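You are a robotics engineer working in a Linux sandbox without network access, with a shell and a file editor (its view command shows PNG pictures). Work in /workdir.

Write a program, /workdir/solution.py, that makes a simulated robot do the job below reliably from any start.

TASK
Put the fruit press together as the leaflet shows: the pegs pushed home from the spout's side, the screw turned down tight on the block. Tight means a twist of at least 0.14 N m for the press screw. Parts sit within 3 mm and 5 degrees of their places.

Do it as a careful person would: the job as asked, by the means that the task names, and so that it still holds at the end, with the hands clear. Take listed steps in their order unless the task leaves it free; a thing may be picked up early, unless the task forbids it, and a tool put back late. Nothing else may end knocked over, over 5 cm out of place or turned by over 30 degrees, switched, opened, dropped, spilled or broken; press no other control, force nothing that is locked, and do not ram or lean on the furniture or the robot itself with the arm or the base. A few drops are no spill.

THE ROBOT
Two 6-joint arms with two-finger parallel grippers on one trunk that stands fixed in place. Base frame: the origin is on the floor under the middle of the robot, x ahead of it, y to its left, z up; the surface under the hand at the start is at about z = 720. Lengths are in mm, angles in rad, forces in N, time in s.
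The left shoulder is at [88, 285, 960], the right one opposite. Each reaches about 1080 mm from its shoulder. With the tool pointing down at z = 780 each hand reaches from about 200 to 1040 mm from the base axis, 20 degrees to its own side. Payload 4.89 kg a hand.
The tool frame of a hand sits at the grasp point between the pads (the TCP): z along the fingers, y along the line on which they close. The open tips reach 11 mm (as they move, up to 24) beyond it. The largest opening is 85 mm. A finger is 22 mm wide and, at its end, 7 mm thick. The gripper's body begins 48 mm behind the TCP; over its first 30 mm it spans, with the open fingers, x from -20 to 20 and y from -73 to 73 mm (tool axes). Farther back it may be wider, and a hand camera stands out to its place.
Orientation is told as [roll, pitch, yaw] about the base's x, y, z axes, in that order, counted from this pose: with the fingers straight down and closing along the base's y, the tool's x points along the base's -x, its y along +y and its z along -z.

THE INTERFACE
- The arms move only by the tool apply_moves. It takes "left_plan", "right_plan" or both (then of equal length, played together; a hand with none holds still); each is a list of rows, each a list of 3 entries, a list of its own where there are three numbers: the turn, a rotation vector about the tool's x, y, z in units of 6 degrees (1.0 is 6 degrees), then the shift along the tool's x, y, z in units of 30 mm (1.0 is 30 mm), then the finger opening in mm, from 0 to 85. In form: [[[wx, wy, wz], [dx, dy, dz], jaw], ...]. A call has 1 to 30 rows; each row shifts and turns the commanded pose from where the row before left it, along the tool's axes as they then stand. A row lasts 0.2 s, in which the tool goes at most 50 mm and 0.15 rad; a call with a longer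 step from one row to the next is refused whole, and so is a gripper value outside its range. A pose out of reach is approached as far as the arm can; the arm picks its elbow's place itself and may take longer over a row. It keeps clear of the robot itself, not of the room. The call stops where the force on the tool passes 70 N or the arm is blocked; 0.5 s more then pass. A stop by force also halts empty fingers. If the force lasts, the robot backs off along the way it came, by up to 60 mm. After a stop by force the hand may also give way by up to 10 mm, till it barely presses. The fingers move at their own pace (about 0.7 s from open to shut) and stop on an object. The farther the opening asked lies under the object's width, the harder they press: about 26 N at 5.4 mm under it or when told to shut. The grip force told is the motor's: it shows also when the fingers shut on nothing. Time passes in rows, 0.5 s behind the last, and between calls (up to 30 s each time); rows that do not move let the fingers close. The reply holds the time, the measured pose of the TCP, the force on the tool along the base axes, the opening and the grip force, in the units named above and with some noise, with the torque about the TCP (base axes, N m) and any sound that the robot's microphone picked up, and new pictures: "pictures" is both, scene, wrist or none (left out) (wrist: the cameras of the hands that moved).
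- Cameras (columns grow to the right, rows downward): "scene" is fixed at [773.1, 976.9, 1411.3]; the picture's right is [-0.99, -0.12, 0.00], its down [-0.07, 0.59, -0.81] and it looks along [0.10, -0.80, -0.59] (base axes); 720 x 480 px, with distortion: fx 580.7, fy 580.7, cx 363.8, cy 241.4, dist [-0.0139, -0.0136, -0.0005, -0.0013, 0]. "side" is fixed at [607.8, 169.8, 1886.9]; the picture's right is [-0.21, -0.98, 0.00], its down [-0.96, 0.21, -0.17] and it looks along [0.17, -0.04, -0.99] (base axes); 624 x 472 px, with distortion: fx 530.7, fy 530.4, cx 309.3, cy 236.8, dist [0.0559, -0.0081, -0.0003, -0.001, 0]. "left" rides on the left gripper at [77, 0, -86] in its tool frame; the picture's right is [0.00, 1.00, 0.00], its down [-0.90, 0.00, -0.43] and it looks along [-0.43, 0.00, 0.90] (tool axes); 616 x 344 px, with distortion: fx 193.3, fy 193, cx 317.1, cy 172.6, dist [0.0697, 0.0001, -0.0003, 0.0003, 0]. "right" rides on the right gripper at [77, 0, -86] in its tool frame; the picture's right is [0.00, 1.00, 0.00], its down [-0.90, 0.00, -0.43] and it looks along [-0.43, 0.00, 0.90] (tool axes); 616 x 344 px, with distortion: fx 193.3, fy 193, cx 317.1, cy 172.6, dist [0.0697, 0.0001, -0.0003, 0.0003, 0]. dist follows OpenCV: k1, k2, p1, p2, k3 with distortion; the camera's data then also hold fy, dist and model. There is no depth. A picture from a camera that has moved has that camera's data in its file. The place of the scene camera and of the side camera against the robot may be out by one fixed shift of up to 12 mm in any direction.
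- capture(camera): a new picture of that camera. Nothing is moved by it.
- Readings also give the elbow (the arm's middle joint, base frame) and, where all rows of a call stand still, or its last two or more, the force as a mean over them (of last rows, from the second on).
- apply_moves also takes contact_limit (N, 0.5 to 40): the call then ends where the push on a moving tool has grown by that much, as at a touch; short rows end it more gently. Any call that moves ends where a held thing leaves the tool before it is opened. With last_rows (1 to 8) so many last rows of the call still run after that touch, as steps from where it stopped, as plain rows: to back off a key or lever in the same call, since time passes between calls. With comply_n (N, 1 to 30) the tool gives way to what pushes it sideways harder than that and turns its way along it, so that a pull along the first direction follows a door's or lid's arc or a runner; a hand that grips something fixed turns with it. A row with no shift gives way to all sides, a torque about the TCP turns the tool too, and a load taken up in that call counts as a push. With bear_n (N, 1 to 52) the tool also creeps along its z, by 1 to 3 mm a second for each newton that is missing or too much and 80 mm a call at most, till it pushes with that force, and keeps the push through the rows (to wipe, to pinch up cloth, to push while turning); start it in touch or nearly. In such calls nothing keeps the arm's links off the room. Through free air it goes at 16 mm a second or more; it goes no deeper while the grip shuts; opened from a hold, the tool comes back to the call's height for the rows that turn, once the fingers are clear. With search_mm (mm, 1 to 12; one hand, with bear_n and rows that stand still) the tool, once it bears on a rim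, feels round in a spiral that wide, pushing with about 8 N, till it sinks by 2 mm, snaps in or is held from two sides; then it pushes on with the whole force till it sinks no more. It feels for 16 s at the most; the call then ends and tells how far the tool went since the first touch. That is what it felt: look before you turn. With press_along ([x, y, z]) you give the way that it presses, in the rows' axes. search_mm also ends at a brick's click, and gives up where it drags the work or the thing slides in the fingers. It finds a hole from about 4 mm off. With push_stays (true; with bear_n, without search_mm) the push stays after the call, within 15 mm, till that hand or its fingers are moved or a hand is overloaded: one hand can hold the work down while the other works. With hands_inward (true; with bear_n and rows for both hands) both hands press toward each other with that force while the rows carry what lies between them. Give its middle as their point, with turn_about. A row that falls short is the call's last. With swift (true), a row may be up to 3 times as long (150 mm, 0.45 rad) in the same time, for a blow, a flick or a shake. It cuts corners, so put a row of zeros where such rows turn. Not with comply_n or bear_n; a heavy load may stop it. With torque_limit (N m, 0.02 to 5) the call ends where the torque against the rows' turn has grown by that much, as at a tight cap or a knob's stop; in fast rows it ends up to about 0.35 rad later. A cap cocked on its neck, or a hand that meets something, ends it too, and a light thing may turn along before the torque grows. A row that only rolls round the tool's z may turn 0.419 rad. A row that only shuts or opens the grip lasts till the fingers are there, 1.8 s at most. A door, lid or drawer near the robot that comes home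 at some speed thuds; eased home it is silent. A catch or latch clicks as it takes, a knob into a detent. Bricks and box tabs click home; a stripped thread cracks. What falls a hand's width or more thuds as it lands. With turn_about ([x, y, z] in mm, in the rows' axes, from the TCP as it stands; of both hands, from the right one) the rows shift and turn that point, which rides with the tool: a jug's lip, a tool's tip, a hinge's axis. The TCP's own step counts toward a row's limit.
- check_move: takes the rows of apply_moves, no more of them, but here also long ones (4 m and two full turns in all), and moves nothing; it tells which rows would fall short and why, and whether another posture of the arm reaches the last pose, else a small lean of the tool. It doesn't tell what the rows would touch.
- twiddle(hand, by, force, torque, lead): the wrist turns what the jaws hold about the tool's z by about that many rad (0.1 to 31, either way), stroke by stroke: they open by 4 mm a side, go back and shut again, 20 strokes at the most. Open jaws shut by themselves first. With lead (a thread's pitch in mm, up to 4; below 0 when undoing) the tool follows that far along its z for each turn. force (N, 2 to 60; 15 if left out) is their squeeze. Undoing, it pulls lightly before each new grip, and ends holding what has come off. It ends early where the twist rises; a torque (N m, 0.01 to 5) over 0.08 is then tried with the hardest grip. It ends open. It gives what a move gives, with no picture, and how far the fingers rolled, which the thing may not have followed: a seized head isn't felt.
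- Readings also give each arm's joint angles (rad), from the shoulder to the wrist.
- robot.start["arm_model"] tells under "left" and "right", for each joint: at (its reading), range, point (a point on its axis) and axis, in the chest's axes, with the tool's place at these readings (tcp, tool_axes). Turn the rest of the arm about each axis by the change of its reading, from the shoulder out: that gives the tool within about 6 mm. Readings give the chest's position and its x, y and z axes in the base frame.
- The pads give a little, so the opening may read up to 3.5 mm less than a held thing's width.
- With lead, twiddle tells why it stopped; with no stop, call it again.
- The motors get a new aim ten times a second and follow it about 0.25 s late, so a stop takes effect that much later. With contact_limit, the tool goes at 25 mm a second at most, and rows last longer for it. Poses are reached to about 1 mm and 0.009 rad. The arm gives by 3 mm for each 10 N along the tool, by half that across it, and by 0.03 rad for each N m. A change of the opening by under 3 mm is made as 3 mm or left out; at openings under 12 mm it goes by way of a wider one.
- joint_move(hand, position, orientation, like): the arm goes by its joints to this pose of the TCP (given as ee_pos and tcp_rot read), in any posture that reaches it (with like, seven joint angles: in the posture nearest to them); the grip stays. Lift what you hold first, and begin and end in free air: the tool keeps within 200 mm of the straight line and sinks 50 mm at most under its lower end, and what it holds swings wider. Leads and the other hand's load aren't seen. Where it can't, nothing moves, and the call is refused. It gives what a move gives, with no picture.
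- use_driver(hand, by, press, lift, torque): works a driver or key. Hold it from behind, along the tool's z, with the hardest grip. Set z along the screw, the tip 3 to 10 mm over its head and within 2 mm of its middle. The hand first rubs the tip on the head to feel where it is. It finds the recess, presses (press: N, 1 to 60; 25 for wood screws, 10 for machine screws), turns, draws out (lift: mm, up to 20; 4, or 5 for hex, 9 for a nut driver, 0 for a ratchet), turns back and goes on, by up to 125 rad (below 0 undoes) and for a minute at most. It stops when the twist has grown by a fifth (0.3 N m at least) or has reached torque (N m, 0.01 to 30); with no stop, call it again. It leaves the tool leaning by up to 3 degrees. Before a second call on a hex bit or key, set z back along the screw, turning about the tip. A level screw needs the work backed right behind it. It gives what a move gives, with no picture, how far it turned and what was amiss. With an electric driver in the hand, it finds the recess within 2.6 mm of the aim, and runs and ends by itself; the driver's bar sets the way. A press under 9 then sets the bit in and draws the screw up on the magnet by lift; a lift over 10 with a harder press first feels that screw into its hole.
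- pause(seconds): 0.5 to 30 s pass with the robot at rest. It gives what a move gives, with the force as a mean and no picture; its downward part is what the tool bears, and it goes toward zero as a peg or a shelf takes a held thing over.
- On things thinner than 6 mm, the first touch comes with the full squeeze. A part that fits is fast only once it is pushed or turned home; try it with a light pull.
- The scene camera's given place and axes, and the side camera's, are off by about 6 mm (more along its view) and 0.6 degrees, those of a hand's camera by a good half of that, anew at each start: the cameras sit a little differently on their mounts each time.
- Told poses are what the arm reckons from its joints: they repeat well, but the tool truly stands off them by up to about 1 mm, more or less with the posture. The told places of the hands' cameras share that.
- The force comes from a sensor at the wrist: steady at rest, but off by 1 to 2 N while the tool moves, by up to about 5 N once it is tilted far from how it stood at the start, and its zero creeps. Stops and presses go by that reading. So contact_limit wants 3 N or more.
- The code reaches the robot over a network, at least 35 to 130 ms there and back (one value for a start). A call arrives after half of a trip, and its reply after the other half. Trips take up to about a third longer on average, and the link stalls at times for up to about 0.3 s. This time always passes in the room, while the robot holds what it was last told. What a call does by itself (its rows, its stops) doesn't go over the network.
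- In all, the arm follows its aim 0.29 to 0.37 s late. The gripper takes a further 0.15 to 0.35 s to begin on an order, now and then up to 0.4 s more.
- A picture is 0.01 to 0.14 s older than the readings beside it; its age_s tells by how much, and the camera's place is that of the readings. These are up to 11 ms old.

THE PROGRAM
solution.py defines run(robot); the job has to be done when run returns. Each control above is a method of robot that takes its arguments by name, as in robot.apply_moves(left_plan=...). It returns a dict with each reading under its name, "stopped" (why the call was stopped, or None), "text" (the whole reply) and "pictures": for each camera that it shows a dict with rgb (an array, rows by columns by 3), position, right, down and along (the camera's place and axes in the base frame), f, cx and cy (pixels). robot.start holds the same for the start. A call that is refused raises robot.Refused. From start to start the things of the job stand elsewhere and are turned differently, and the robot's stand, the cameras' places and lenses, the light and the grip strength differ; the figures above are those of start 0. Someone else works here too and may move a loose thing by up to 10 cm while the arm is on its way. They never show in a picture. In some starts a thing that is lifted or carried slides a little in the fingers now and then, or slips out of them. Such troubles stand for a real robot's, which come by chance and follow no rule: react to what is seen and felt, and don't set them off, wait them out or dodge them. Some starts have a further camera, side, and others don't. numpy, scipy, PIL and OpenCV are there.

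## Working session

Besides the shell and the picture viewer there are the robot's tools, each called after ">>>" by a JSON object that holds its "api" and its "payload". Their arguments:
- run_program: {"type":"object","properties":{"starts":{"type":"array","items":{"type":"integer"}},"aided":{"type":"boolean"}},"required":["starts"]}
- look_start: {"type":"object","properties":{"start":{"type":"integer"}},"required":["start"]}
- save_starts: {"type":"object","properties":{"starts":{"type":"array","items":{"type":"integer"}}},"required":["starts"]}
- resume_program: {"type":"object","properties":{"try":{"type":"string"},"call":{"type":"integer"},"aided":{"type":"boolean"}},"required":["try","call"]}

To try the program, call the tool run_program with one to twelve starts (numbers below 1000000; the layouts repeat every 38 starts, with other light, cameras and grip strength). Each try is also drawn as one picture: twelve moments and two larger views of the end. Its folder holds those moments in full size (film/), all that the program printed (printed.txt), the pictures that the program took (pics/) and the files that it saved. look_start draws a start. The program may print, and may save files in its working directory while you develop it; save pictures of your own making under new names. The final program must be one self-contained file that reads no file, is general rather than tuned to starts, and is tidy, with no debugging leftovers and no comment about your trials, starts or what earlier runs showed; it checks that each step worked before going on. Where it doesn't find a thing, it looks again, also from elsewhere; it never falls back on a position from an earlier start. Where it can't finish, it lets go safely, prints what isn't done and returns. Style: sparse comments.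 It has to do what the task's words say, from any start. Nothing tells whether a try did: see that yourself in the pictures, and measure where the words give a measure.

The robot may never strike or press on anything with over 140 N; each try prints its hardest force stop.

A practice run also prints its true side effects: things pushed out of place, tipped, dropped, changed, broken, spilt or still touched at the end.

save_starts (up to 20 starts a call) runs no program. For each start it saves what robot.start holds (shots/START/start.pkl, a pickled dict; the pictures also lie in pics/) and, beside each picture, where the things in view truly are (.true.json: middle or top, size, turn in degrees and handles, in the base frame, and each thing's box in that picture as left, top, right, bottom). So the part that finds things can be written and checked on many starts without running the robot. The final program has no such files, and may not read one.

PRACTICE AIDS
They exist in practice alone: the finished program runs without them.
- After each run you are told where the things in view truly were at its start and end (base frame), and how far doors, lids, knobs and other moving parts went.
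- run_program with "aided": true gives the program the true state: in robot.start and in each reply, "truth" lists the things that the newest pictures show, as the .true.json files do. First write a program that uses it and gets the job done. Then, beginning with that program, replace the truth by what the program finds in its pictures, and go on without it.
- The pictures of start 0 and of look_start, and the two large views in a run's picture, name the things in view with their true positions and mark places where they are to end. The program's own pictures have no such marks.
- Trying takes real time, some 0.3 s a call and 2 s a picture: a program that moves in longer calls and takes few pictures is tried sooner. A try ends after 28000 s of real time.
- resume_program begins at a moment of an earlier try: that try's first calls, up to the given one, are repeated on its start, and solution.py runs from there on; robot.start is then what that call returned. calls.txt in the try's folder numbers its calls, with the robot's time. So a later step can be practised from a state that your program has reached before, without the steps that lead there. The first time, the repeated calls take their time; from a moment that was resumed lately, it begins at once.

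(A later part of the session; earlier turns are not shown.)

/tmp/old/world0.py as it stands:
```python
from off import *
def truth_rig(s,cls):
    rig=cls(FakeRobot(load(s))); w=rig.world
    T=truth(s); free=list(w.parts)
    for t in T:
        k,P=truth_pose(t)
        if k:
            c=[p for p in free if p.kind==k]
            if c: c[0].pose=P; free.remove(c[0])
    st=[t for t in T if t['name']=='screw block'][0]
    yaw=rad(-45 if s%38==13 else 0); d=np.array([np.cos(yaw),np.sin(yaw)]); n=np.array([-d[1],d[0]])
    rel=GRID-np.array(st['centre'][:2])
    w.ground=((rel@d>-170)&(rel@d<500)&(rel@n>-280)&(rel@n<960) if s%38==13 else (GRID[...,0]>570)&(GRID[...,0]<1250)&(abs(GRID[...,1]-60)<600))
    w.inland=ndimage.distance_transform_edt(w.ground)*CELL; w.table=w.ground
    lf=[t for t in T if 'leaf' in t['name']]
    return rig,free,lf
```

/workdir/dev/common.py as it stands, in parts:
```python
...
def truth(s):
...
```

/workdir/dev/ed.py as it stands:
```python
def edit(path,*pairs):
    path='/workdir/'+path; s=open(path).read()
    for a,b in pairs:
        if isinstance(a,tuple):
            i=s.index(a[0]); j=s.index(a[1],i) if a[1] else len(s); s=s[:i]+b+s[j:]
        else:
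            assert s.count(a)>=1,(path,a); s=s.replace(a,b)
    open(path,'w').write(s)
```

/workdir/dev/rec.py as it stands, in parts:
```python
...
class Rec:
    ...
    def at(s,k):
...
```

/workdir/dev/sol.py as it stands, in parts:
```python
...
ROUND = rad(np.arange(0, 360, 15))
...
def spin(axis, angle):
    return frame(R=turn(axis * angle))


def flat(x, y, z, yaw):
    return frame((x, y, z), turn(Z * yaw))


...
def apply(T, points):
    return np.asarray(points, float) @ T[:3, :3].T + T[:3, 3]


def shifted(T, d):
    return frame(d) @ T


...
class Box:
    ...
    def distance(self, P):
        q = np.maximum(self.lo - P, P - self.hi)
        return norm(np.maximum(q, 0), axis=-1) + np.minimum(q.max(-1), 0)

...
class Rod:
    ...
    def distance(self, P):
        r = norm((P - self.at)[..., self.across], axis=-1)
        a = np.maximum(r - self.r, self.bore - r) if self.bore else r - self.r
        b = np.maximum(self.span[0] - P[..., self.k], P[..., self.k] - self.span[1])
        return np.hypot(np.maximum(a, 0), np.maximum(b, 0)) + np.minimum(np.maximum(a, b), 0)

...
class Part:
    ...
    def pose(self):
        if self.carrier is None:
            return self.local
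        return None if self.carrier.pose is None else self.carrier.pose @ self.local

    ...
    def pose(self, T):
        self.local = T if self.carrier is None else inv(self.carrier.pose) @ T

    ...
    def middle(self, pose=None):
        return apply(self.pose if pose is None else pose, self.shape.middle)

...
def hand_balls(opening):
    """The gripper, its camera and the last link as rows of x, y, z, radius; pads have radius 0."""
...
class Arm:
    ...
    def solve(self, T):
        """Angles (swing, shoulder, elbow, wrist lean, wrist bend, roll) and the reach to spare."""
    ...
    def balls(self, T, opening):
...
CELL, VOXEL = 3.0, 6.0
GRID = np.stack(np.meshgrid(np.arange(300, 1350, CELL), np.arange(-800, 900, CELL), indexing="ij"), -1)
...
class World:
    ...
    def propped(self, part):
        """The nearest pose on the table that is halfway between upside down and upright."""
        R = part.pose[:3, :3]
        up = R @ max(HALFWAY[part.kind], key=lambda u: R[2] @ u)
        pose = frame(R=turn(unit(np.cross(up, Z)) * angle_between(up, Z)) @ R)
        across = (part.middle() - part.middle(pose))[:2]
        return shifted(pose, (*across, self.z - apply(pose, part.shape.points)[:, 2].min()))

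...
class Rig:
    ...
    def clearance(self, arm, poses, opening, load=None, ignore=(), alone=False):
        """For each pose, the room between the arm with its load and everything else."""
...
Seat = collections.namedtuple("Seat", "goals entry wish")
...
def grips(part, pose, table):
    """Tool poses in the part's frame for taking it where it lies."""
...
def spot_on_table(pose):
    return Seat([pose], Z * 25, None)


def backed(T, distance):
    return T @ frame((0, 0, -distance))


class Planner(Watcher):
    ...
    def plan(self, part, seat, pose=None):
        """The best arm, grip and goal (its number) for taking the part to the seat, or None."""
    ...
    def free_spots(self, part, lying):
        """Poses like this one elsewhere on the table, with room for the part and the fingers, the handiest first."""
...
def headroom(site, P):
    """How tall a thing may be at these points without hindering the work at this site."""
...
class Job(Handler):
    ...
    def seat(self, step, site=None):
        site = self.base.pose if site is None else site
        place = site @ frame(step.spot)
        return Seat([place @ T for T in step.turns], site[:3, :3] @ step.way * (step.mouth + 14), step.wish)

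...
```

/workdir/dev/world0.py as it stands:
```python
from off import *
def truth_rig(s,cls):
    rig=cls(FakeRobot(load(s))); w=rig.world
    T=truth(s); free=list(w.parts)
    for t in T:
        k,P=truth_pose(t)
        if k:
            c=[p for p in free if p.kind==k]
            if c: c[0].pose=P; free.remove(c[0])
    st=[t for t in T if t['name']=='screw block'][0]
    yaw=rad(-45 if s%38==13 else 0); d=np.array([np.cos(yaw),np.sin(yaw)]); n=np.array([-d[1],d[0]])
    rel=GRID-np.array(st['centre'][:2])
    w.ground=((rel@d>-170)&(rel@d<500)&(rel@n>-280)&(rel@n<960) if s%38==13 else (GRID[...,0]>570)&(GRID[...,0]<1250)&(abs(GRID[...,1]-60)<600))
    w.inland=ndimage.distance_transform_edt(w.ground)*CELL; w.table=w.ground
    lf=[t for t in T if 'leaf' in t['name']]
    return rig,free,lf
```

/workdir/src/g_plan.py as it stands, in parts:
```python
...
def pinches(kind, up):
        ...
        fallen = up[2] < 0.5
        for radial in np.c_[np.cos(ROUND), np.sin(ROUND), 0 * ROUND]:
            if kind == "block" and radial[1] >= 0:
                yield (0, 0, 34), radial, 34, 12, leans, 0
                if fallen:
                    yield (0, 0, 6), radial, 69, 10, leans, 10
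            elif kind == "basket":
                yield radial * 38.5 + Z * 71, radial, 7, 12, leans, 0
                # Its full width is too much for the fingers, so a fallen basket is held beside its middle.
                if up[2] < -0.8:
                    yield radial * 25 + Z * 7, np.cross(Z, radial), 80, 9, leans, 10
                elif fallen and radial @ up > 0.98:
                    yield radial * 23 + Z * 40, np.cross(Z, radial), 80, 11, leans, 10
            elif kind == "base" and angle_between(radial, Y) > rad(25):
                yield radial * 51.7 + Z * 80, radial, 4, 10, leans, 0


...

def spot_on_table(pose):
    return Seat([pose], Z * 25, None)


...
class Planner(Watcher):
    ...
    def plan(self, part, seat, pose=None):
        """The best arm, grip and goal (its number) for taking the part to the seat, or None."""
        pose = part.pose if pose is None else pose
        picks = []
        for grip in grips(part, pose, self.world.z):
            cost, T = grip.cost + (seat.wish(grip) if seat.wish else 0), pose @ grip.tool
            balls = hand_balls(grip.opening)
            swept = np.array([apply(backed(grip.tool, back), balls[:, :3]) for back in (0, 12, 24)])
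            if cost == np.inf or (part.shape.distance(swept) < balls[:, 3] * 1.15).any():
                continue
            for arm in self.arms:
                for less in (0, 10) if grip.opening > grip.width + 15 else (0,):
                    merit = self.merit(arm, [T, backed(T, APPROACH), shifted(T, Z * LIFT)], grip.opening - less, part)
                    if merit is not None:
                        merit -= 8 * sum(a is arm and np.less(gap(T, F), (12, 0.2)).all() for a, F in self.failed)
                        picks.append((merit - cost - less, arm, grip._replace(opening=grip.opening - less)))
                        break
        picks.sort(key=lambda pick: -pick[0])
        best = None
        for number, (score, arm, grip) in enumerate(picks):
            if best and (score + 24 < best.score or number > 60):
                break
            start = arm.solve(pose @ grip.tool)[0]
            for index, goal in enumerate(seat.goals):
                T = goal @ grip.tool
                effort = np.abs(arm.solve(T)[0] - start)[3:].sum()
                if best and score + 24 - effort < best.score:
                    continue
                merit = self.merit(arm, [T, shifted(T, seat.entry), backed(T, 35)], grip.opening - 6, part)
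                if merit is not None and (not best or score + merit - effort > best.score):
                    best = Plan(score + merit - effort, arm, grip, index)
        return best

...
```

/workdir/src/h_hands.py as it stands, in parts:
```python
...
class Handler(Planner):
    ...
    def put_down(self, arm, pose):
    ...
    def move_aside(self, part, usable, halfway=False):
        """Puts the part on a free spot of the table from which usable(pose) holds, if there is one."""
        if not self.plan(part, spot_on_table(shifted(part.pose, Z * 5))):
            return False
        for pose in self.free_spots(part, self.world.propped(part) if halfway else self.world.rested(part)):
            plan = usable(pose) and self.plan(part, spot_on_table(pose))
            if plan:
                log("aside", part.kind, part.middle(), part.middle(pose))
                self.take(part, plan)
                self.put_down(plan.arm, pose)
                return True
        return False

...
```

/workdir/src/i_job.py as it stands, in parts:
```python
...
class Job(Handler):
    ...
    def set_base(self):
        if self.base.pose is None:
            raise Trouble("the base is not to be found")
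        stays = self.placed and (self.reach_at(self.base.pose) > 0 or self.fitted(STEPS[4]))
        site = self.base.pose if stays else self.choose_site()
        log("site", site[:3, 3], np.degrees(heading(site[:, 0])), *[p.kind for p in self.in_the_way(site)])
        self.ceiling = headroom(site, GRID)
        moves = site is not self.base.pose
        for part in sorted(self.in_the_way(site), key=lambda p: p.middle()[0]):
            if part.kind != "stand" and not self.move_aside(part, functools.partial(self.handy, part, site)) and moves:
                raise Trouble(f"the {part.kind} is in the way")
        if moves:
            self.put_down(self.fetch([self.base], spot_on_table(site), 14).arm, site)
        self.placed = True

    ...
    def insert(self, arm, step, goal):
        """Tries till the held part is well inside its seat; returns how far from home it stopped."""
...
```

```bash
cd /workdir/dev; cat rec.py; cat t_plan.py | head -60; cat > /tmp/t.py <<'EOF'
from rec import *
r=Rec('021_start110'); r.at(35); rig=r.rig; w=r.w
p=[q for q in w.parts if q.kind=='basket'][0]; print(p.pose.round(2))
for g in grips(p,p.pose,w.z):
    T=p.pose@g.tool; balls=hand_balls(g.opening)
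    swept=np.array([apply(backed(g.tool,b),balls[:,:3]) for b in (0,12,24)])
    self_=(p.shape.distance(swept)-balls[:,3]*1.15).min()
    if self_>0:
      for arm in rig.arms:
        ps=[T,backed(T,45),shifted(T,Z*45)]
        sl=min(map(arm.slack,ps))
        if sl>0: print(arm.name,T[:3,3].round(),T[:3,2].round(2),round(self_,1),round(sl),rig.clearance(arm,ps,g.opening,ignore=[p],alone=True).round())
EOF
OMP_NUM_THREADS=1 PYTHONPATH=. python3 /tmp/t.py | head -60
```

```text
from off import *
class Rec:
    def __init__(s,run,cls=None):
        s.start,s.R,s.table,s.ground=pickle.load(open(f'/workdir/runs/{run}/rec.pkl','rb'))
        s.rig=(cls or Job)(FakeRobot(s.start)); s.w=s.rig.world; s.w.inland,s.w.ground=ndimage.distance_transform_edt(s.table)*CELL,s.ground
    def at(s,k):
        e=s.R[k]; rig=s.rig; s.w.z=e['z']
        for a in rig.arms: a.pose,a.width,a.correction=e['arms'][a.name]; a.held=None
        arm=rig.left if e['cam']=='left' else rig.right
        v=View(e['pic'],arm,rig.other(arm)); arm.pose=v.tool
        for p,(pose,holder,grip,seat,*fg) in zip(s.w.parts,e['parts']):
            p.seat=seat; p.hand_over(None,pose)
            if holder:
                a=rig.left if holder=='left' else rig.right; a.held=p; p.hand_over(a,a.pose@grip); a.held_grip=fg[0] if fg else grip
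            elif seat and fg: p.hand_over(rig.base,pose,STEPS[seat-1])
        s.arm=arm; s.truth=e['truth']
        return v
NAMES={'base':'press base','beam':'press beam','post':'press post','peg':'press peg','basket':'slatted basket','block':'pressing block','stand':'screw block','screw':'press screw'}
def true_of(truth,p):
    th=truth['things'] if isinstance(truth,dict) else truth
    c=[t for t in th or [] if t['name']==NAMES[p.kind]]
    return min(c,key=lambda t:norm(np.array(t['centre'])-p.middle())) if c else None
if __name__=='__main__':
    r=Rec(sys.argv[1]); sc=float(sys.argv[2]); x0,y0,x1,y1=map(int,sys.argv[3].split(',')); cols=int(sys.argv[4]); ims=[]
    for k in map(int,sys.argv[5:]):
        v=r.at(k); im=draw(r.w,v,sc)[int(y0*sc):int(y1*sc),int(x0*sc):int(x1*sc)].copy()
        cv2.putText(im,str(k),(3,16),0,0.6,(0,255,255),2); ims.append(im)
    while len(ims)%cols: ims.append(ims[0]*0)
    cv2.imwrite('/workdir/dev/v/a.png',np.vstack([np.hstack(ims[i:i+cols]) for i in range(0,len(ims),cols)]))
from world0 import *
import os
out=[]
sol.log=lambda *a:None
STAT=collections.defaultdict(lambda:np.zeros(4))
class Dry(Job):
    def take(s,part,plan,lift=LIFT):
        arm=plan.arm; s.park(s.other(arm))
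        s.travel(arm,backed(part.pose@plan.grip.tool,APPROACH),plan.grip.opening)
        arm.held_from=part.pose; s.go(arm,part.pose@plan.grip.tool); part.hand_over(arm,part.pose); arm.held=part
        s.go(arm,shifted(arm.pose,Z*lift)); arm.width=arm.jaw=arm.held_width=plan.grip.width
        lean=np.degrees(np.arccos(min(1,-arm.pose[2,2])))
        out.append(f'{part.kind[:4]}:{arm.name[0]}{plan.score:.0f}/{lean:.0f}')
    def go(s,arm,T): arm.pose=arm.aim=T
    def play(s,plans,**o):
        for a,p in plans.items():
            if a.held:
                L=a.held; M=np.array([L.middle(T@L.local) for T in [a.pose]+p]); H=np.array([apply(T@L.local,L.shape.points)[:,2].min()-720 for T in p]); ds=norm(np.diff(M,axis=0),axis=1)
                B=s.base.middle(); near=norm((M[1:]-B)[:,:2],axis=1)<170; STAT[L.kind]+=(ds.sum(),(ds*H).sum(),ds[H>150].sum(),ds[near&(M[1:,0]<B[0]-20)&(H>60)].sum())
        for a,p in plans.items(): s.go(a,p[-1]); a.width=a.jaw if not a.held else a.width; s.rows+=len(p)
    def drop(s,arm,pose):
        part=arm.held; s.go(arm,pose@inv(part.local)); arm.held=None; part.hand_over(None,pose); s.go(arm,backed(arm.pose,35))
    def put_down(s,arm,pose):
        s.travel(arm,shifted(pose,Z*20)@inv(arm.held.local)); s.drop(arm,pose); out.append('(down)')
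    def look_at_load(s,arm,*a): pass
    def sight_press(s,v): pass
    def see(s,a): pass
    def misfit(s,arm,p): return 0,1
    def push(s,arm,home,*a): s.go(arm,home); return 0
    def insert(s,arm,step,goal):
        s.line_up(arm,step,goal,0); s.goal=s.seat(step).goals[goal]; return 20
    def let_go(s,arm): s.drop(arm,s.goal)
    def take_stock(s): pass
    def tighten(s):
        arm = max(s.arms, key=lambda a: a.slack(s.base.pose @ frame((0, 0, 355), pointing(-np.pi / 2))))
        s.park(s.other(arm)); s.travel(arm,s.base.pose @ frame((0, 0, 355), pointing(-np.pi / 2)),72); s.tight=True
if __name__=='__main__':
  for n in map(int,sys.argv[1:]):
    rig,free,lf=truth_rig(n,Dry); out.clear(); rig.rows=0; t=time.process_time()
    try:
        rig.assemble()
        for a in rig.arms: rig.park(a)
        res='OK'
    except Trouble as e: res='FAIL '+str(e)
    o=' '.join(out).replace(' (down)','*')
    print(n,res,[p.kind for p in free] or '',np.round([*rig.base.pose[:2,3],np.degrees(heading(rig.base.pose[:,0]))]).astype(int),f'{time.process_time()-t:.0f}s',rig.rows,len(o.split()),o if os.environ.get('V') or res!='OK' else ' '.join(x for x in o.split() if '*' in x or int(x.split(':')[1][1:].split('/')[0])<22),flush=True)
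  for k,v in STAT.items(): print(k,'len',round(v[0]/(len(sys.argv)-1)),'mean h',round(v[1]/v[0]),'len>150',round(v[2]/(len(sys.argv)-1)),'front',round(v[3]/(len(sys.argv)-1)))Traceback (most recent call last):
  File "/tmp/t.py", line 1, in <module>
    from rec import *
  File "/workdir/dev/rec.py", line 1, in <module>
    from off import *
  File "/workdir/dev/off.py", line 4, in <module>
    import numpy as np, cv2
ModuleNotFoundError: No module named 'cv2'
```

```bash
cd /workdir/dev; echo $PYTHONPATH; cp /tmp/t.py ./tt.py; OMP_NUM_THREADS=1 python3 tt.py | head -60
```

```text
[[  -1.      0.      0.    899.81]
 [   0.      1.      0.   -158.97]
 [  -0.      0.     -1.    800.4 ]
 [   0.      0.      0.      1.  ]]
right [ 875. -159.  797.] [ 0.  0. -1.] 1.6 56 [64. 61. 61.]
right [ 873. -159.  800.] [ 0.26  0.   -0.97] 2.1 0 [52. 52. 56.]
right [ 873. -159.  800.] [ 0.26  0.   -0.97] 2.1 54 [52. 52. 56.]
left [ 870. -159.  801.] [ 0.5   0.   -0.87] 2.7 15 [-42. -12.  -3.]
left [ 870. -159.  801.] [ 0.5   0.   -0.87] 2.7 15 [-42. -12.  -3.]
right [ 870. -159.  801.] [ 0.5   0.   -0.87] 2.7 51 [48. 52. 64.]
left [ 867. -159.  801.] [ 0.71  0.   -0.71] 3.8 16 [-32.   1. -24.]
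left [ 867. -159.  801.] [ 0.71  0.   -0.71] 3.8 32 [-32.   1. -24.]
right [ 867. -159.  801.] [ 0.71  0.   -0.71] 3.8 48 [51. 46. 51.]
left [ 863. -159.  801.] [ 0.85  0.   -0.53] 6.5 11 [-9. 27. -9.]
left [ 863. -159.  801.] [ 0.85  0.   -0.53] 6.5 26 [-9. 23. -9.]
right [ 863. -159.  801.] [ 0.85  0.   -0.53] 6.5 45 [36. 23. 47.]
right [ 876. -152.  797.] [ 0.  0. -1.] 1.6 56 [60. 57. 57.]
right [ 876. -152.  797.] [ 0.  0. -1.] 1.6 15 [60. 57. 57.]
right [ 874. -152.  800.] [ 0.25 -0.07 -0.97] 2.1 16 [48. 55. 61.]
right [ 874. -152.  800.] [ 0.25 -0.07 -0.97] 2.1 49 [48. 55. 61.]
left [ 871. -151.  801.] [ 0.48 -0.13 -0.87] 2.7 3 [-11.   3.   5.]
right [ 871. -151.  801.] [ 0.48 -0.13 -0.87] 2.7 16 [51. 45. 56.]
left [ 871. -151.  801.] [ 0.48 -0.13 -0.87] 2.7 33 [-11.   3.   5.]
right [ 871. -151.  801.] [ 0.48 -0.13 -0.87] 2.7 42 [51. 45. 56.]
left [ 868. -150.  801.] [ 0.68 -0.18 -0.71] 3.8 2 [-5. 17.  2.]
right [ 868. -150.  801.] [ 0.68 -0.18 -0.71] 3.8 13 [44. 17. 44.]
left [ 868. -150.  801.] [ 0.68 -0.18 -0.71] 3.8 45 [-5. 17.  2.]
right [ 868. -150.  801.] [ 0.68 -0.18 -0.71] 3.8 34 [44. 17. 44.]
right [ 865. -150.  801.] [ 0.82 -0.22 -0.53] 6.5 9 [30.  9. 30.]
left [ 865. -150.  801.] [ 0.82 -0.22 -0.53] 6.5 42 [ 9.  9. 11.]
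right [ 865. -150.  801.] [ 0.82 -0.22 -0.53] 6.5 28 [30.  9. 30.]
right [ 878. -146.  797.] [ 0.  0. -1.] 1.6 55 [52. 55. 55.]
right [ 878. -146.  797.] [ 0.  0. -1.] 1.6 31 [58. 55. 55.]
right [ 877. -146.  800.] [ 0.22 -0.13 -0.97] 2.1 32 [50. 62. 54.]
right [ 877. -146.  800.] [ 0.22 -0.13 -0.97] 2.1 46 [32. 25. 33.]
right [ 874. -144.  801.] [ 0.43 -0.25 -0.87] 2.7 32 [21. 26. 43.]
left [ 874. -144.  801.] [ 0.43 -0.25 -0.87] 2.7 43 [-5. 14. 11.]
right [ 874. -144.  801.] [ 0.43 -0.25 -0.87] 2.7 35 [21. 14. 21.]
right [ 871. -142.  801.] [ 0.61 -0.35 -0.71] 3.8 23 [1. 5. 9.]
left [ 871. -142.  801.] [ 0.61 -0.35 -0.71] 3.8 59 [1. 5. 9.]
right [ 871. -142.  801.] [ 0.61 -0.35 -0.71] 3.8 23 [1. 5. 9.]
right [ 868. -141.  801.] [ 0.73 -0.42 -0.53] 6.5 13 [-2.  0.  4.]
left [ 868. -141.  801.] [ 0.73 -0.42 -0.53] 6.5 59 [-12.   0.   4.]
right [ 868. -141.  801.] [ 0.73 -0.42 -0.53] 6.5 13 [-4.  0.  4.]
right [ 882. -141.  797.] [ 0.  0. -1.] 1.6 49 [46. 52. 52.]
right [ 882. -141.  797.] [ 0.  0. -1.] 1.6 46 [57. 54. 54.]
right [ 883. -143.  800.] [-0.18  0.18 -0.97] 2.1 10 [51. 77. 68.]
right [ 881. -140.  800.] [ 0.18 -0.18 -0.97] 2.1 43 [56. 59. 52.]
right [ 881. -140.  800.] [ 0.18 -0.18 -0.97] 2.1 43 [22. 11. 22.]
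right [ 883. -143.  800.] [-0.18  0.18 -0.97] 2.1 10 [51. 77. 68.]
left [ 879. -138.  801.] [ 0.35 -0.35 -0.87] 2.7 9 [-20.  13.  10.]
right [ 879. -138.  801.] [ 0.35 -0.35 -0.87] 2.7 29 [ 6. 13. 35.]
left [ 879. -138.  801.] [ 0.35 -0.35 -0.87] 2.7 41 [-20. -18.   4.]
right [ 879. -138.  801.] [ 0.35 -0.35 -0.87] 2.7 29 [  4. -18.   4.]
left [ 876. -136.  801.] [ 0.5  -0.5  -0.71] 3.8 7 [-42. -39. -16.]
right [ 876. -136.  801.] [ 0.5  -0.5  -0.71] 3.8 15 [-42. -39. -16.]
left [ 876. -136.  801.] [ 0.5  -0.5  -0.71] 3.8 60 [-42. -39. -16.]
right [ 876. -136.  801.] [ 0.5  -0.5  -0.71] 3.8 15 [-42. -39. -16.]
left [ 874. -133.  801.] [ 0.6  -0.6  -0.53] 6.5 4 [-50. -49. -45.]
right [ 874. -133.  801.] [ 0.6  -0.6  -0.53] 6.5 3 [-50. -49. -45.]Traceback (most recent call last):
  File "/workdir/dev/tt.py", line 12, in <module>
    if sl>0: print(arm.name,T[:3,3].round(),T[:3,2].round(2),round(self_,1),round(sl),rig.clearance(arm,ps,g.opening,ignore=[p],alone=True).round())
             ~~~~~^^^^^^^^^^^^^^^^^^^^^^^^^^^^^^^^^^^^^^^^^^^^^^^^^^^^^^^^^^^^^^^^^^^^^^^^^^^^^^^^^^^^^^^^^^^^^^^^^^^^^^^^^^^^^^^^^^^^^^^^^^^^^^^^^^
BrokenPipeError: [Errno 32] Broken pipe
```

```bash
cd /workdir/dev; cat > tt.py <<'EOF'
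from rec import *
r=Rec('021_start110'); r.at(35); rig=r.rig; w=r.w
w.fixture_gap=ndimage.distance_transform_edt(~(r.table&~r.ground))*CELL+9
rig.ceiling=headroom(rig.base.pose,GRID)
p=[q for q in w.parts if q.kind=='basket'][0]
print(rig.plan(p,spot_on_table(shifted(p.pose,Z*5))) is not None)
L=w.propped(p); print(L.round(2))
for pose in rig.free_spots(p,L):
    goals=[flat(*p.middle(pose)[:2],w.z,yaw) for yaw in ROUND[::2]]
    a=rig.plan(p,Seat(goals,Z*25,None),pose); b=rig.plan(p,spot_on_table(pose))
    print(p.middle(pose).round(),pose[:3,2].round(2),a and (a.arm.name,round(a.score)),b and (b.arm.name,round(b.score)))
EOF
OMP_NUM_THREADS=1 python3 tt.py | head -60
```

```text
True
[[   0.     -0.      1.    859.81]
 [   0.      1.      0.   -158.97]
 [  -1.      0.      0.    763.5 ]
 [   0.      0.      0.      1.  ]]
[ 852. -176.  764.] [0.87 0.5  0.  ] None None
[ 828. -176.  764.] [ 0.5  -0.87  0.  ] ('right', 38) None
[ 900. -152.  764.] [ 0.87 -0.5   0.  ] None None
[ 828. -176.  764.] [-0.5   0.87  0.  ] ('right', 33) None
[ 852. -176.  764.] [-0.87 -0.5   0.  ] ('right', 38) None
[ 900. -152.  764.] [-0.  1.  0.] None None
[ 900. -152.  764.] [-0. -1.  0.] ('right', 38) None
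[ 900. -152.  764.] [-0.87  0.5   0.  ] ('right', 38) None
[ 924. -152.  764.] [0.87 0.5  0.  ] None None
[ 780. -176.  764.] [1. 0. 0.] None None
[924. -80. 764.] [ 0.87 -0.5   0.  ] None None
[ 924. -152.  764.] [-0.87 -0.5   0.  ] ('right', 38) None
[924. -80. 764.] [0.5  0.87 0.  ] None None
[ 732. -416.  764.] [1. 0. 0.] ('right', 22) None
[924. -80. 764.] [-0.5  -0.87  0.  ] ('right', 38) None
[ 924. -224.  764.] [ 0.87 -0.5   0.  ] None None
[ 780. -176.  764.] [-1.  0.  0.] ('right', 39) None
[924. -80. 764.] [-0.87  0.5   0.  ] None None
[ 924. -224.  764.] [0.5  0.87 0.  ] None None
[ 660. -392.  764.] [ 0.87 -0.5   0.  ] ('right', 33) None
[ 972. -152.  764.] [ 0.87 -0.5   0.  ] None None
[ 924. -224.  764.] [-0.5  -0.87  0.  ] ('right', 38) None
[ 732. -440.  764.] [ 0.5  -0.87  0.  ] ('right', 36) None
[ 732. -440.  764.] [0.5  0.87 0.  ] ('right', 35) None
[ 660. -416.  764.] [0.87 0.5  0.  ] ('right', 35) None
[ 636. -272.  764.] [1. 0. 0.] ('right', 32) None
[ 924. -224.  764.] [-0.87  0.5   0.  ] ('right', 38) None
[ 972. -152.  764.] [-0.  1.  0.] None None
[ 972. -152.  764.] [-0. -1.  0.] ('right', 38) None
[ 684. -488.  764.] [1. 0. 0.] ('right', 33) None
[ 732. -440.  764.] [-0.5   0.87  0.  ] ('right', 38) None
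[ 732. -440.  764.] [-0.5  -0.87  0.  ] ('right', 38) None
[ 660. -416.  764.] [-0.  1.  0.] ('right', 33) None
[ 660. -416.  764.] [-0. -1.  0.] ('right', 38) None
[ 732. -416.  764.] [-1.  0.  0.] ('right', 36) None
[ 660. -392.  764.] [-0.87  0.5   0.  ] ('right', 35) None
[ 972. -152.  764.] [-0.87  0.5   0.  ] ('right', 38) None
[996. -80. 764.] [1. 0. 0.] None None
[972.  -8. 764.] [ 0.87 -0.5   0.  ] None None
[ 996. -152.  764.] [0.87 0.5  0.  ] None None
```

```bash
cd /workdir; cat > /tmp/e.py <<'EOF'
import sys; sys.path.insert(0,'/workdir/dev')
from ed import edit
edit('src/g_plan.py',('''def spot_on_table(pose):
    return Seat([pose], Z * 25, None)''','''def spot_on_table(part, pose):
    return Seat([pose] if part.shape.yaws else [pose @ spin(Z, a) for a in ROUND[::2]], Z * 25, None)'''))
edit('src/h_hands.py',('spot_on_table(shifted(part.pose, Z * 5))','spot_on_table(part, shifted(part.pose, Z * 5))'),
('''            plan = usable(pose) and self.plan(part, spot_on_table(pose))
''','''            spot = spot_on_table(part, pose)
            plan = usable(pose) and self.plan(part, spot)
'''),('self.put_down(plan.arm, pose)','self.put_down(plan.arm, spot.goals[plan.goal])'))
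edit('src/i_job.py',('spot_on_table(site)','spot_on_table(self.base, site)'))
EOF
python3 /tmp/e.py; grep -n spot_on_table src/*; dev/build.sh dev/hooks.py /tmp/run4.py; cd dev; OMP_NUM_THREADS=1 timeout 550 python3 t_flip.py 5 3 'basket inv' 'block inv'
```

```text
src/g_plan.py:71:def spot_on_table(part, pose):
src/h_hands.py:106:        if not self.plan(part, spot_on_table(part, shifted(part.pose, Z * 5))):
src/h_hands.py:109:            spot = spot_on_table(part, pose)
src/i_job.py:139:            self.put_down(self.fetch([self.base], spot_on_table(self.base, site), 14).arm, site)
basket inv 25 OK [933.  36. 760.] bask:r17/58* bask:r25/47 163s
basket inv 30 OK [ 878. -174.  760.] bask:r16/30* bask:l36/47 109s
basket inv 10 OK [964. 283. 760.] bask:l26/30* bask:l36/60 92s
block inv 37 OK [ 845. -147.  743.] bloc:r29/45* bloc:r18/58 175s
```

```bash
cd /workdir; cat > /tmp/e.py <<'EOF'
import sys; sys.path.insert(0,'/workdir/dev')
from ed import edit
edit('src/g_plan.py',(('''        picks = []
''','''            for arm in self.arms:'''),'''        picks = []
        for grip in grips(part, pose, self.world.z):
            cost, T = grip.cost + (seat.wish(grip) if seat.wish else 0), pose @ grip.tool
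            if cost == np.inf or all(goal[2] @ grip.tool[:, 2] > 0.2 for goal in seat.goals):
                continue
            balls = hand_balls(grip.opening)
            swept = np.array([apply(backed(grip.tool, back), balls[:, :3]) for back in (0, 12, 24)])
            if (part.shape.distance(swept) < balls[:, 3] * 1.15).any():
                continue
'''),('''                effort = np.abs(arm.solve(T)[0] - start)[3:].sum()
''','''                effort = np.abs(arm.solve(T)[0] - start)[3:].sum()
'''))
EOF
python3 /tmp/e.py; dev/build.sh dev/hooks.py /tmp/run4.py; cd dev; OMP_NUM_THREADS=1 timeout 550 python3 t_flip.py 5 3 'basket inv' 'block inv'
```

```text
basket inv 25 OK [933.  36. 760.] bask:r17/58* bask:r25/47 102s
basket inv 30 OK [ 878. -174.  760.] bask:r16/30* bask:l36/47 53s
basket inv 10 OK [964. 283. 760.] bask:l26/30* bask:l36/60 51s
block inv 37 OK [ 845. -147.  743.] bloc:r29/45* bloc:r18/58 131s
block inv 7 OK [888. 303. 743.] bloc:l28/30* bloc:l12/59 143s
```

>>> {"api": "resume_program", "payload": {"try": "018_start110", "call": 219, "aided": true}}

```text
start 110: the program ran to its end; ended at 639 s after 113 calls; force stops 0; side effects: none; picture: runs/022_start110/film.png
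truly, at the start (base frame, mm): press base middle [833.0, 45.0, 764.0], turned -89.0 degrees; press post middle [722.0, 257.0, 738.0], turned -87.0 degrees; press post middle [840.0, 341.0, 738.0], turned -85.0 degrees; press peg middle [636.0, 167.0, 728.0], turned -91.0 degrees; press peg middle [637.0, 108.0, 728.0], turned -90.0 degrees; press peg middle [652.0, 30.0, 728.0], turned -70.0 degrees; press peg middle [633.0, -47.0, 728.0], turned -93.0 degrees; slatted basket middle [805.0, -158.0, 760.0], turned 122.0 degrees; pressing block middle [662.0, -149.0, 743.0], turned -174.0 degrees; press beam middle [841.0, 466.0, 739.0], turned 155.0 degrees; press screw middle [850.0, -346.0, 737.0], turned -137.0 degrees; screw block middle [740.0, -290.0, 740.0], turned -90.0 degrees
truly, at the end (base frame, mm): press base middle [808.0, 61.0, 764.0], turned -120.0 degrees; press post middle [762.0, -20.0, 853.0], turned -120.0 degrees; press post middle [856.0, 139.0, 853.0], turned -120.0 degrees; press peg middle [636.0, 167.0, 728.0], turned -91.0 degrees; press peg middle [844.0, 147.0, 755.0], turned -120.0 degrees; press peg middle [636.0, 41.0, 728.0], turned -40.0 degrees; press peg middle [751.0, -13.0, 755.0], turned -120.0 degrees; slatted basket middle [965.0, -150.0, 760.0], turned 130.0 degrees; pressing block middle [662.0, -149.0, 743.0], turned -174.0 degrees; press beam middle [841.0, 466.0, 739.0], turned 155.0 degrees; press screw middle [850.0, -346.0, 737.0], turned -137.0 degrees
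................................................................................................................................................................................................................................................................................................................................................................................................................................................................................................................................................................................................................................................................................................................................................................................................................................................................................................................................................................................................................................................................................................................................................................................................................................................................................................................................................................................................................................................................................................................................................................................................................................................................................................................................................................................................................................................................................................................................................................................................................................................................................................................................................................................................................................................................................................................................................................................................................................................................................................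...................................................................................................
```

>>> {"api": "resume_program", "payload": {"try": "018_start106", "call": 350, "aided": true}}

```text
start 106: the program ran to its end; ended at 733 s after 90 calls; force stops 0; side effects: none; picture: runs/023_start106/film.png
truly, at the start (base frame, mm): press base middle [882.0, -138.0, 764.0], turned 96.0 degrees; press post middle [774.0, 112.0, 738.0], turned -92.0 degrees; press post middle [803.0, 229.0, 738.0], turned -71.0 degrees; press peg middle [711.0, 63.0, 728.0], turned -102.0 degrees; press peg middle [633.0, 9.0, 728.0], turned -75.0 degrees; press peg middle [729.0, -37.0, 728.0], turned -93.0 degrees; press peg middle [698.0, -134.0, 728.0], turned -90.0 degrees; slatted basket middle [963.0, -373.0, 760.0], turned 51.0 degrees; pressing block middle [712.0, -304.0, 743.0], turned -21.0 degrees; press beam middle [793.0, 350.0, 739.0], turned 13.0 degrees; press screw middle [726.0, -443.0, 737.0], turned 107.0 degrees; screw block middle [782.0, -430.0, 740.0], turned -56.0 degrees
truly, at the end (base frame, mm): press base middle [720.0, -99.0, 764.0], turned -120.0 degrees; press post middle [675.0, -180.0, 853.0], turned -120.0 degrees; press post middle [767.0, -20.0, 853.0], turned -120.0 degrees; press peg middle [756.0, -13.0, 755.0], turned -120.0 degrees; press peg middle [664.0, -173.0, 755.0], turned -120.0 degrees; press peg middle [635.0, 207.0, 729.0], turned -153.0 degrees; press peg middle [803.0, -296.0, 729.0], turned -151.0 degrees; slatted basket middle [721.0, -99.0, 827.0], turned 80.0 degrees; pressing block middle [722.0, -99.0, 865.0], turned -103.0 degrees; press beam middle [793.0, 350.0, 739.0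], turned 13.0 degrees; press screw middle [726.0, -443.0, 737.0], turned 107.0 degrees; screw block middle [782.0, -430.0, 740.0], turned -56.0 degrees
.......................................................................................................................................................................................................................................................................................................................................................................................................................................................................................................................................................................................................................................................................................................................................................................................................................................................................................................................................................................................................................................................................................................................................................................................................................................................................................................................................................................................................................................................................................................................................................................................................................................................................................................................................................................................................................................................................................................................................................................................................................................................................................................................................................................................................................................................................................................................................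............................................................................................................................................................................................................................................................
```

```bash
cd /workdir; for r in 022_start110 023_start106; do echo == $r; grep -v 'confirm [a-z]* 0\.[0-9]* 0.0[0-9] [01]' runs/$r/printed.txt | grep -v '^\.\.\.' | cut -c1-200 | tail -50; done
```

```text
== 022_start110
state 352.0 352.0
detect basket 0.88
  #14@423  #15@426  #16@432  #17@436  ends -108.00 0.00
site [809.2 59.7 720.1] 59.54 peg
aside peg [651.6 29.9 728.8] [636.0 40.0 728.8]
take peg right 40.90 [27.1 47.2 84.3 90.0 90.0 -6.8]
  closed 16.80 [-0.2 -0.3 0.5] [-0.4 0.2 -0.1]
  lifted 16.80 [0.3 -0.4 0.1] [0.1 0.1 0.0]
  #19@450 TRUE [0 0 0] tilt 90 90  in hand peg [-0.4 0.0 -0.4] [0.0 -0.2 0.0] 0.00 [-0.0 0.0 -1.0]
  #20@453 TRUE [0 0 0] tilt 90 90  in hand peg [-0.3 0.0 -0.4] [-0.0 -0.2 -0.0] 0.00 [-0.1 0.0 -0.9]
   stop: stopped in row 13 (right hand): the force on the tool changed by as much as was asked; the commanded pose now 
  down 6.37 [0.4 -0.2 1.3]
aside basket [899.8 -158.9 760.4] [828.0 -176.0 763.5]
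take basket right 22.75 [11.1 55.3 84.5 45.5 97.8 -7.9]
  #22@500  confirm basket 0.91 0.10 0.90 21.27
  #23@501  confirm basket 0.06 0.12 0.86 21.36
  closed 0.00 [-0.4 0.7 0.8] [-0.9 0.2 -0.7]
Setback: the basket was not caught
  confirm basket 7.24 0.02 0.22 36.15
detect basket 0.96
  #39@578  #40@582  #41@588  #42@592  ends -104.00 0.00
site [809.4 59.7 720.1] 59.63
aside basket [932.8 -150.7 760.4] [852.0 -176.0 763.5]
take basket right 21.86 [11.2 58.5 77.1 45.6 97.9 -8.0]
  #43@624  confirm basket 1.29 0.02 0.88 21.07
   stop: stopped in row 1 (right hand): the held thing left the tool; the commanded pose is now the measured one
  closed 0.00 [-0.7 0.5 0.9] [0.8 0.5 -0.6]
Setback: the basket was not caught
== 023_start106
state 543.7 543.7
detect block 0.55
    hunch block [1000.7 -254.4 749.5] [-3.7 8.9 -2.7] 0.49
    hunch block [1001.6 -253.8 746.6] [-1.1 7.4 -6.6] 0.49
    hunch block [1005.7 -252.3 746.9] [-0.7 9.4 -3.4] 0.48
  #14@610  #15@616  #16@622  #17@626    hunch block [1013.8 -260.7 744.7] [8.4 -3.2 -4.4] 0.66
    hunch block [1005.2 -252.9 745.0] [-4.5 7.6 -4.6] 0.64
    hunch block [1007.1 -252.1 746.0] [-1.8 9.3 -3.3] 0.61
  trace block [1014.8 -260.8 745.2] [5.9 6.6 -4.7] 0.83
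site [721.8 -98.9 720.1] 60.32
aside block [1014.8 -260.8 745.2] [852.0 -224.0 745.5]
take block right 35.39 [1.0 71.4 38.8 72.0 86.9 -26.3]
  closed 67.60 [-0.1 -0.4 1.2] [-0.8 0.1 -0.2]
  lifted 67.60 [-0.1 -0.9 -0.2] [0.1 0.0 0.0]
  #19@665 TRUE [ 1 -1 -1] tilt 119 118  in hand block [-0.2 0.2 0.4] [-0.0 -0.1 -0.0] 0.24 [-0.7 0.3 2.6]
  #20@669 TRUE [2 0 0] tilt 118 117  in hand block [-0.3 0.2 0.4] [-0.0 -0.1 -0.0] 0.00 [-0.8 0.3 0.7]
   stop: stopped in row 13 (right hand): the force on the tool changed by as much as was asked; the commanded pose now 
  down 5.58 [-0.4 -0.5 -0.6]
  #21@678  confirm block 7.36 0.15 0.98 9.64
take block right 16.50 [-10.0 76.3 31.2 130.2 43.9 -40.4]
  #22@684  confirm block 1.29 0.03 0.64 15.28
  closed 33.50 [0.6 -1.0 1.0] [0.3 0.7 -0.4]
  lifted 33.50 [0.0 -0.8 0.0] [-0.1 0.0 -0.1]
  #23@691 TRUE [ 1 -1  1] tilt 118 117  in hand block [0.2 0.1 0.2] [-0.0 0.5 -0.0] 0.22 [-0.1 0.1 2.2]
  #24@706 TRUE [ 1 -1  1] tilt 1 1  in hand block [0.1 0.0 0.1] [-0.0 0.3 -0.0] 0.00 [0.3 -0.0 0.6]
  press [-0.2 0.2 0.2] 0.54 0.98 10.27
  #25@707 TRUE [ 0 -1  2] tilt 1 1  in hand block [0.2 0.0 0.0] [0.0 0.3 -0.0] 0.00 [0.6 -0.0 0.1]
  press [-0.1 -0.0 0.2] 0.04 0.92 13.19
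  push 0.00 1.93 [0.5 -1.2 4.3] [0.0 0.0 0.0]
  #26@727  press [-0.2 -0.2 -0.1] 0.02 0.65 24.11
  misfit block [0.0 0.0 9.1] 0.09 0.00 0.00
Not further
```

```bash
cd /workdir; cat > /tmp/e.py <<'EOF'
import sys; sys.path.insert(0,'/workdir/dev')
from ed import edit
edit('src/g_plan.py',('yield radial * 25 + Z * 7, np.cross(Z, radial), 80, 9, leans, 10','yield radial * 16 + Z * 8, np.cross(Z, radial), 82, 9, leans, 10'),
('yield radial * 23 + Z * 40, np.cross(Z, radial), 80, 11, leans, 10','yield radial * 19 + Z * 40, np.cross(Z, radial), 82, 11, leans, 10'))
EOF
python3 /tmp/e.py; grep -n "82, " src/g_plan.py; dev/build.sh dev/hooks.py /tmp/run4.py
```

```text
47:                    yield radial * 16 + Z * 8, np.cross(Z, radial), 82, 9, leans, 10
49:                    yield radial * 19 + Z * 40, np.cross(Z, radial), 82, 11, leans, 10
```

>>> {"api": "resume_program", "payload": {"try": "018_start110", "call": 219, "aided": true}}

```text
start 110: the program ran to its end; ended at 771 s after 159 calls; force stops 0; side effects: none; picture: runs/024_start110/film.png
truly, at the start (base frame, mm): press base middle [833.0, 45.0, 764.0], turned -89.0 degrees; press post middle [722.0, 257.0, 738.0], turned -87.0 degrees; press post middle [840.0, 341.0, 738.0], turned -85.0 degrees; press peg middle [636.0, 167.0, 728.0], turned -91.0 degrees; press peg middle [637.0, 108.0, 728.0], turned -90.0 degrees; press peg middle [652.0, 30.0, 728.0], turned -70.0 degrees; press peg middle [633.0, -47.0, 728.0], turned -93.0 degrees; slatted basket middle [805.0, -158.0, 760.0], turned 122.0 degrees; pressing block middle [662.0, -149.0, 743.0], turned -174.0 degrees; press beam middle [841.0, 466.0, 739.0], turned 155.0 degrees; press screw middle [850.0, -346.0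, 737.0], turned -137.0 degrees; screw block middle [740.0, -290.0, 740.0], turned -90.0 degrees
truly, at the end (base frame, mm): press base middle [808.0, 61.0, 764.0], turned -120.0 degrees; press post middle [762.0, -20.0, 853.0], turned -120.0 degrees; press post middle [856.0, 139.0, 853.0], turned -120.0 degrees; press peg middle [636.0, 167.0, 728.0], turned -91.0 degrees; press peg middle [844.0, 147.0, 755.0], turned -120.0 degrees; press peg middle [636.0, 40.0, 729.0], turned -40.0 degrees; press peg middle [751.0, -13.0, 755.0], turned -120.0 degrees; slatted basket middle [983.0, -125.0, 760.0], turned 128.0 degrees; pressing block middle [662.0, -149.0, 743.0], turned -174.0 degrees; press beam middle [841.0, 466.0, 739.0], turned 155.0 degrees; press screw middle [850.0, -346.0, 737.0], turned -137.0 degrees
..........................................................................................................................................................................................................................................................................................................................................................................................................................................................................................................................................................................................................................................................................................................................................................................................................................................................................................................................................................................................................................................................................................................................................................................................................................................................................................................................................................................................................................................................................................................................................................................................................................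.........................................................................................................................................................................................................................................................................................................................................................................................................................................................................................................................................................................................................................................................................................................................................................................................................................................................................................................................................................................
```

```bash
cd /workdir; cat > dev/show.sh <<'EOF'
#!/bin/bash
for r in "$@"; do for d in /workdir/runs/${r}_*; do echo == $d; grep -v 'confirm [a-z]* 0\.[0-9]* 0.0[0-9] [01]' $d/printed.txt | grep -v '^\.\.\.' | grep -v '^   turn' | cut -c1-${W:-170} | tail -${N:-45}; done; done
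EOF
chmod +x dev/show.sh; dev/show.sh 024
```

```text
== /workdir/runs/024_start110
state 352.0 352.0
detect basket 0.85
  #14@422  #15@426  #16@432  #17@436  ends -104.00 0.00
site [809.2 59.7 720.1] 59.54 peg
aside peg [651.6 29.9 728.8] [636.0 40.0 728.8]
take peg right 40.90 [27.1 47.2 84.3 90.0 90.0 -6.8]
  closed 16.80 [-0.2 -0.1 0.8] [0.2 0.2 -0.5]
  lifted 16.80 [0.2 -0.3 0.0] [0.1 0.0 0.0]
  #19@449 TRUE [0 0 0] tilt 90 90  in hand peg [-0.3 0.0 -0.3] [-0.0 -0.0 -0.0] 0.00 [0.1 0.0 -0.9]
  #20@453 TRUE [0 0 0] tilt 90 90  in hand peg [-0.3 0.1 -0.2] [-0.0 -0.0 -0.1] 0.00 [0.1 0.1 -0.8]
   stop: stopped in row 13 (right hand): the force on the tool changed by as much as was asked; the commanded pose now 
  down 6.06 [0.1 -0.7 1.8]
aside basket [899.7 -158.9 760.4] [828.0 -176.0 763.5]
take basket right 23.08 [11.6 61.0 84.5 32.5 99.8 -6.2]
  #22@500  confirm basket 0.60 0.14 0.84 22.46
  closed 80.80 [-1.0 -1.2 1.3] [-0.1 0.2 -0.5]
   stop: stopped in row 3 (right hand): the held thing left the tool; the commanded pose is now the measured one
  slip at [873.4 -155.1 828.5] [899.7 -158.8 800.4]
Setback: the basket slipped out of the right hand
detect basket 0.91
  #38@577  #39@581  #40@586  #41@590  ends -108.00 0.00
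site [809.3 59.7 720.1] 59.62
aside basket [907.9 -158.8 760.4] [852.0 -176.0 763.5]
take basket right 23.38 [6.1 60.6 85.7 32.3 82.4 4.8]
  closed 0.00 [-1.0 1.1 0.6] [0.2 -0.1 0.3]
Setback: the basket was not caught
  confirm basket 2.52 0.02 0.14 31.90
detect basket 0.90
  #57@698  #58@702  #59@710  #60@720  ends -126.00 0.00
site [809.4 59.8 720.1] 59.58
aside basket [948.3 -149.2 760.4] [828.0 -176.0 763.5]
take basket right 22.93 [1.7 64.0 76.1 35.4 66.3 15.9]
  closed 0.00 [-0.2 2.0 0.9] [-0.2 0.3 0.7]
Setback: the basket was not caught
```

```bash
cd /workdir; cat > /tmp/e.py <<'EOF'
import sys; sys.path.insert(0,'/workdir/dev')
from ed import edit
edit('src/g_plan.py',(('''                # Its full width is too much''','''            elif kind == "base"'''),'''                # The fingers only just span a basket, and only between its hoops or at its very bottom.
                if up[2] < -0.8 and radial[1] >= 0:
                    yield (0, 0, 0), radial, 83, 9, leans[5:], 10
                elif fallen and radial @ up > 0.98:
                    yield Z * 40, np.cross(Z, radial), 83, 6, leans, 10
'''))
EOF
python3 /tmp/e.py; sed -n 36,52p src/g_plan.py; dev/build.sh dev/hooks.py /tmp/run4.py; grep -h -A8 'slatted' shots/0/pics/*left.true.json shots/0/pics/*right.true.json 2>/dev/null | head -30; cd dev; OMP_NUM_THREADS=1 python3 - <<'EOF'
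from off import *
print([t for t in truth(0) if 'basket' in t['name']])
EOF
```

```text
    else:
        fallen = up[2] < 0.5
        for radial in np.c_[np.cos(ROUND), np.sin(ROUND), 0 * ROUND]:
            if kind == "block" and radial[1] >= 0:
                yield (0, 0, 34), radial, 34, 12, leans, 0
                if fallen:
                    yield (0, 0, 6), radial, 69, 10, leans, 10
            elif kind == "basket":
                yield radial * 38.5 + Z * 71, radial, 7, 12, leans, 0
                # The fingers only just span a basket, and only between its hoops or at its very bottom.
                if up[2] < -0.8 and radial[1] >= 0:
                    yield (0, 0, 0), radial, 83, 9, leans[5:], 10
                elif fallen and radial @ up > 0.98:
                    yield Z * 40, np.cross(Z, radial), 83, 6, leans, 10
            elif kind == "base" and angle_between(radial, Y) > rad(25):
                yield radial * 51.7 + Z * 80, radial, 4, 10, leans, 0

{"time_s": 0.0, "things": [{"name": "press base", "centre": [935.0, 116.0, 764.0], "size": [250.0, 163.0, 89.0], "yaw": 82.0, "tilt": 0, "foot_top_z": [720.0, 809.0], "box": [120, 190, 249, 266]}, {"name": "press post", "centre": [856.0, 340.0, 738.0], "size": [26.0, 36.0, 230.0], "yaw": -92.0, "tilt": 90, "foot_top_z": [720.0, 756.0], "box": [276, 150, 293, 237]}, {"name": "press post", "centre": [842.0, 402.0, 738.0], "size": [26.0, 36.0, 230.0], "yaw": -95.0, "tilt": 90, "foot_top_z": [720.0, 756.0], "box": [304, 144, 321, 233]}, {"name": "press peg", "centre": [752.0, 249.0, 728.0], "size": [17.0, 17.0, 83.0], "yaw": -86.0, "tilt": 90, "foot_top_z": [720.0, 737.0], "box": [231, 134, 246, 172]}, {"name": "press peg", "centre": [690.0, 175.0, 728.0], "size": [17.0, 17.0, 83.0], "yaw": -121.0, "tilt":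 90, "foot_top_z": [720.0, 737.0], "box": [188, 104, 208, 143]}, {"name": "press peg", "centre": [734.0, 111.0, 728.0], "size": [17.0, 17.0, 83.0], "yaw": -83.0, "tilt": 90, "foot_top_z": [720.0, 737.0], "box": [154, 124, 180, 164]}, {"name": "press peg", "centre": [723.0, 29.0, 728.0], "size": [17.0, 17.0, 83.0], "yaw": -102.0, "tilt": 90, "foot_top_z": [720.0, 737.0], "box": [111, 118, 130, 159]}, {"name": "slatted basket", "centre": [766.0, -67.0, 760.0], "size": [85.0, 86.0, 80.0], "yaw": -1.0, "tilt": 0, "foot_top_z": [720.0, 800.0], "box": [-8, 136, 110, 197]}, {"name": "pressing block", "centre": [691.0, -226.0, 743.0], "size": [69.0, 69.0, 46.0], "yaw": -65.0, "tilt": 0, "foot_top_z": [720.0, 766.0], "box": [-25, 116, -17, 136]}, {"name": "press beam", "centre": [949.0, 480.0, 739.0], "size": [250.0, 48.0, 38.0], "yaw": 4.0, "tilt": 0, "foot_top_z": [720.0, 758.0], "box": [331, 182, 354, 267]}, {"name": "press screw", "centre": [932.0, -184.0, 737.0], "size": [50.0, 58.0, 118.0], "yaw": -34.0, "tilt": 80, "foot_top_z": [701.0, 772.0], "box": [27, 202, 78, 243]}, {"name": "screw block", "centre": [790.0, -190.0, 740.0], "size": [70.0, 70.0, 40.0], "yaw": -90.0, "tilt": 0, "foot_top_z": [720.0, 760.0], "box": [-24, 151, 44, 193]}]}
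--
{"time_s": 0.0, "things": [{"name": "press base", "centre": [935.0, 116.0, 764.0], "size": [250.0, 163.0, 89.0], "yaw": 82.0, "tilt": 0, "foot_top_z": [720.0, 809.0], "box": [420, 194, 539, 270]}, {"name": "press post", "centre": [856.0, 340.0, 738.0], "size": [26.0, 36.0, 230.0], "yaw": -92.0, "tilt": 90, "foot_top_z": [720.0, 756.0], "box": [547, 154, 635, 244]}, {"name": "press post", "centre": [842.0, 402.0, 738.0], "size": [26.0, 36.0, 230.0], "yaw": -95.0, "tilt": 90, "foot_top_z": [720.0, 756.0], "box": [574, 148, 660, 241]}, {"name": "press peg", "centre": [752.0, 249.0, 728.0], "size": [17.0, 17.0, 83.0], "yaw": -86.0, "tilt": 90, "foot_top_z": [720.0, 737.0], "box": [549, 140, 576, 177]}, {"name": "press peg", "centre": [690.0, 175.0, 728.0], "size": [17.0, 17.0, 83.0], "yaw": -121.0, "tilt": 90, "foot_top_z": [720.0, 737.0], "box": [515, 113, 563, 150]}, {"name": "press peg", "centre": [734.0, 111.0, 728.0], "size": [17.0, 17.0, 83.0], "yaw": -83.0, "tilt": 90, "foot_top_z": [720.0, 737.0], "box": [486, 134, 505, 170]}, {"name": "press peg", "centre": [723.0, 29.0, 728.0], "size": [17.0, 17.0, 83.0], "yaw": -102.0, "tilt": 90, "foot_top_z": [720.0, 737.0], "box": [445, 130, 470, 166]}, {"name": "slatted basket", "centre": [766.0, -67.0, 760.0], "size": [85.0, 86.0, 80.0], "yaw": -1.0, "tilt": 0, "foot_top_z": [720.0, 800.0], "box": [389, 148, 445, 198]}, {"name": "pressing block", "centre": [691.0, -226.0, 743.0], "size": [69.0, 69.0, 46.0], "yaw": -65.0, "tilt": 0, "foot_top_z": [720.0, 766.0], "box": [329, 120, 360, 151]}, {"name": "press beam", "centre": [949.0, 480.0, 739.0], "size": [250.0, 48.0, 38.0], "yaw": 4.0, "tilt": 0, "foot_top_z": [720.0, 758.0], "box": [578, 187, 663, 278]}, {"name": "press screw", "centre": [932.0, -184.0, 737.0], "size": [50.0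, 58.0, 118.0], "yaw": -34.0, "tilt": 80, "foot_top_z": [701.0, 772.0], "box": [340, 202, 377, 235]}, {"name": "screw block", "centre": [790.0, -190.0, 740.0], "size": [70.0, 70.0, 40.0], "yaw": -90.0, "tilt": 0, "foot_top_z": [720.0, 760.0], "box": [341, 161, 375, 194]}]}
[{'name': 'slatted basket', 'centre': [766.0, -67.0, 760.0], 'size': [85.0, 86.0, 80.0], 'yaw': -1.0, 'tilt': 0, 'foot_top_z': [720.0, 800.0], 'box': [389, 148, 445, 198]}]
```

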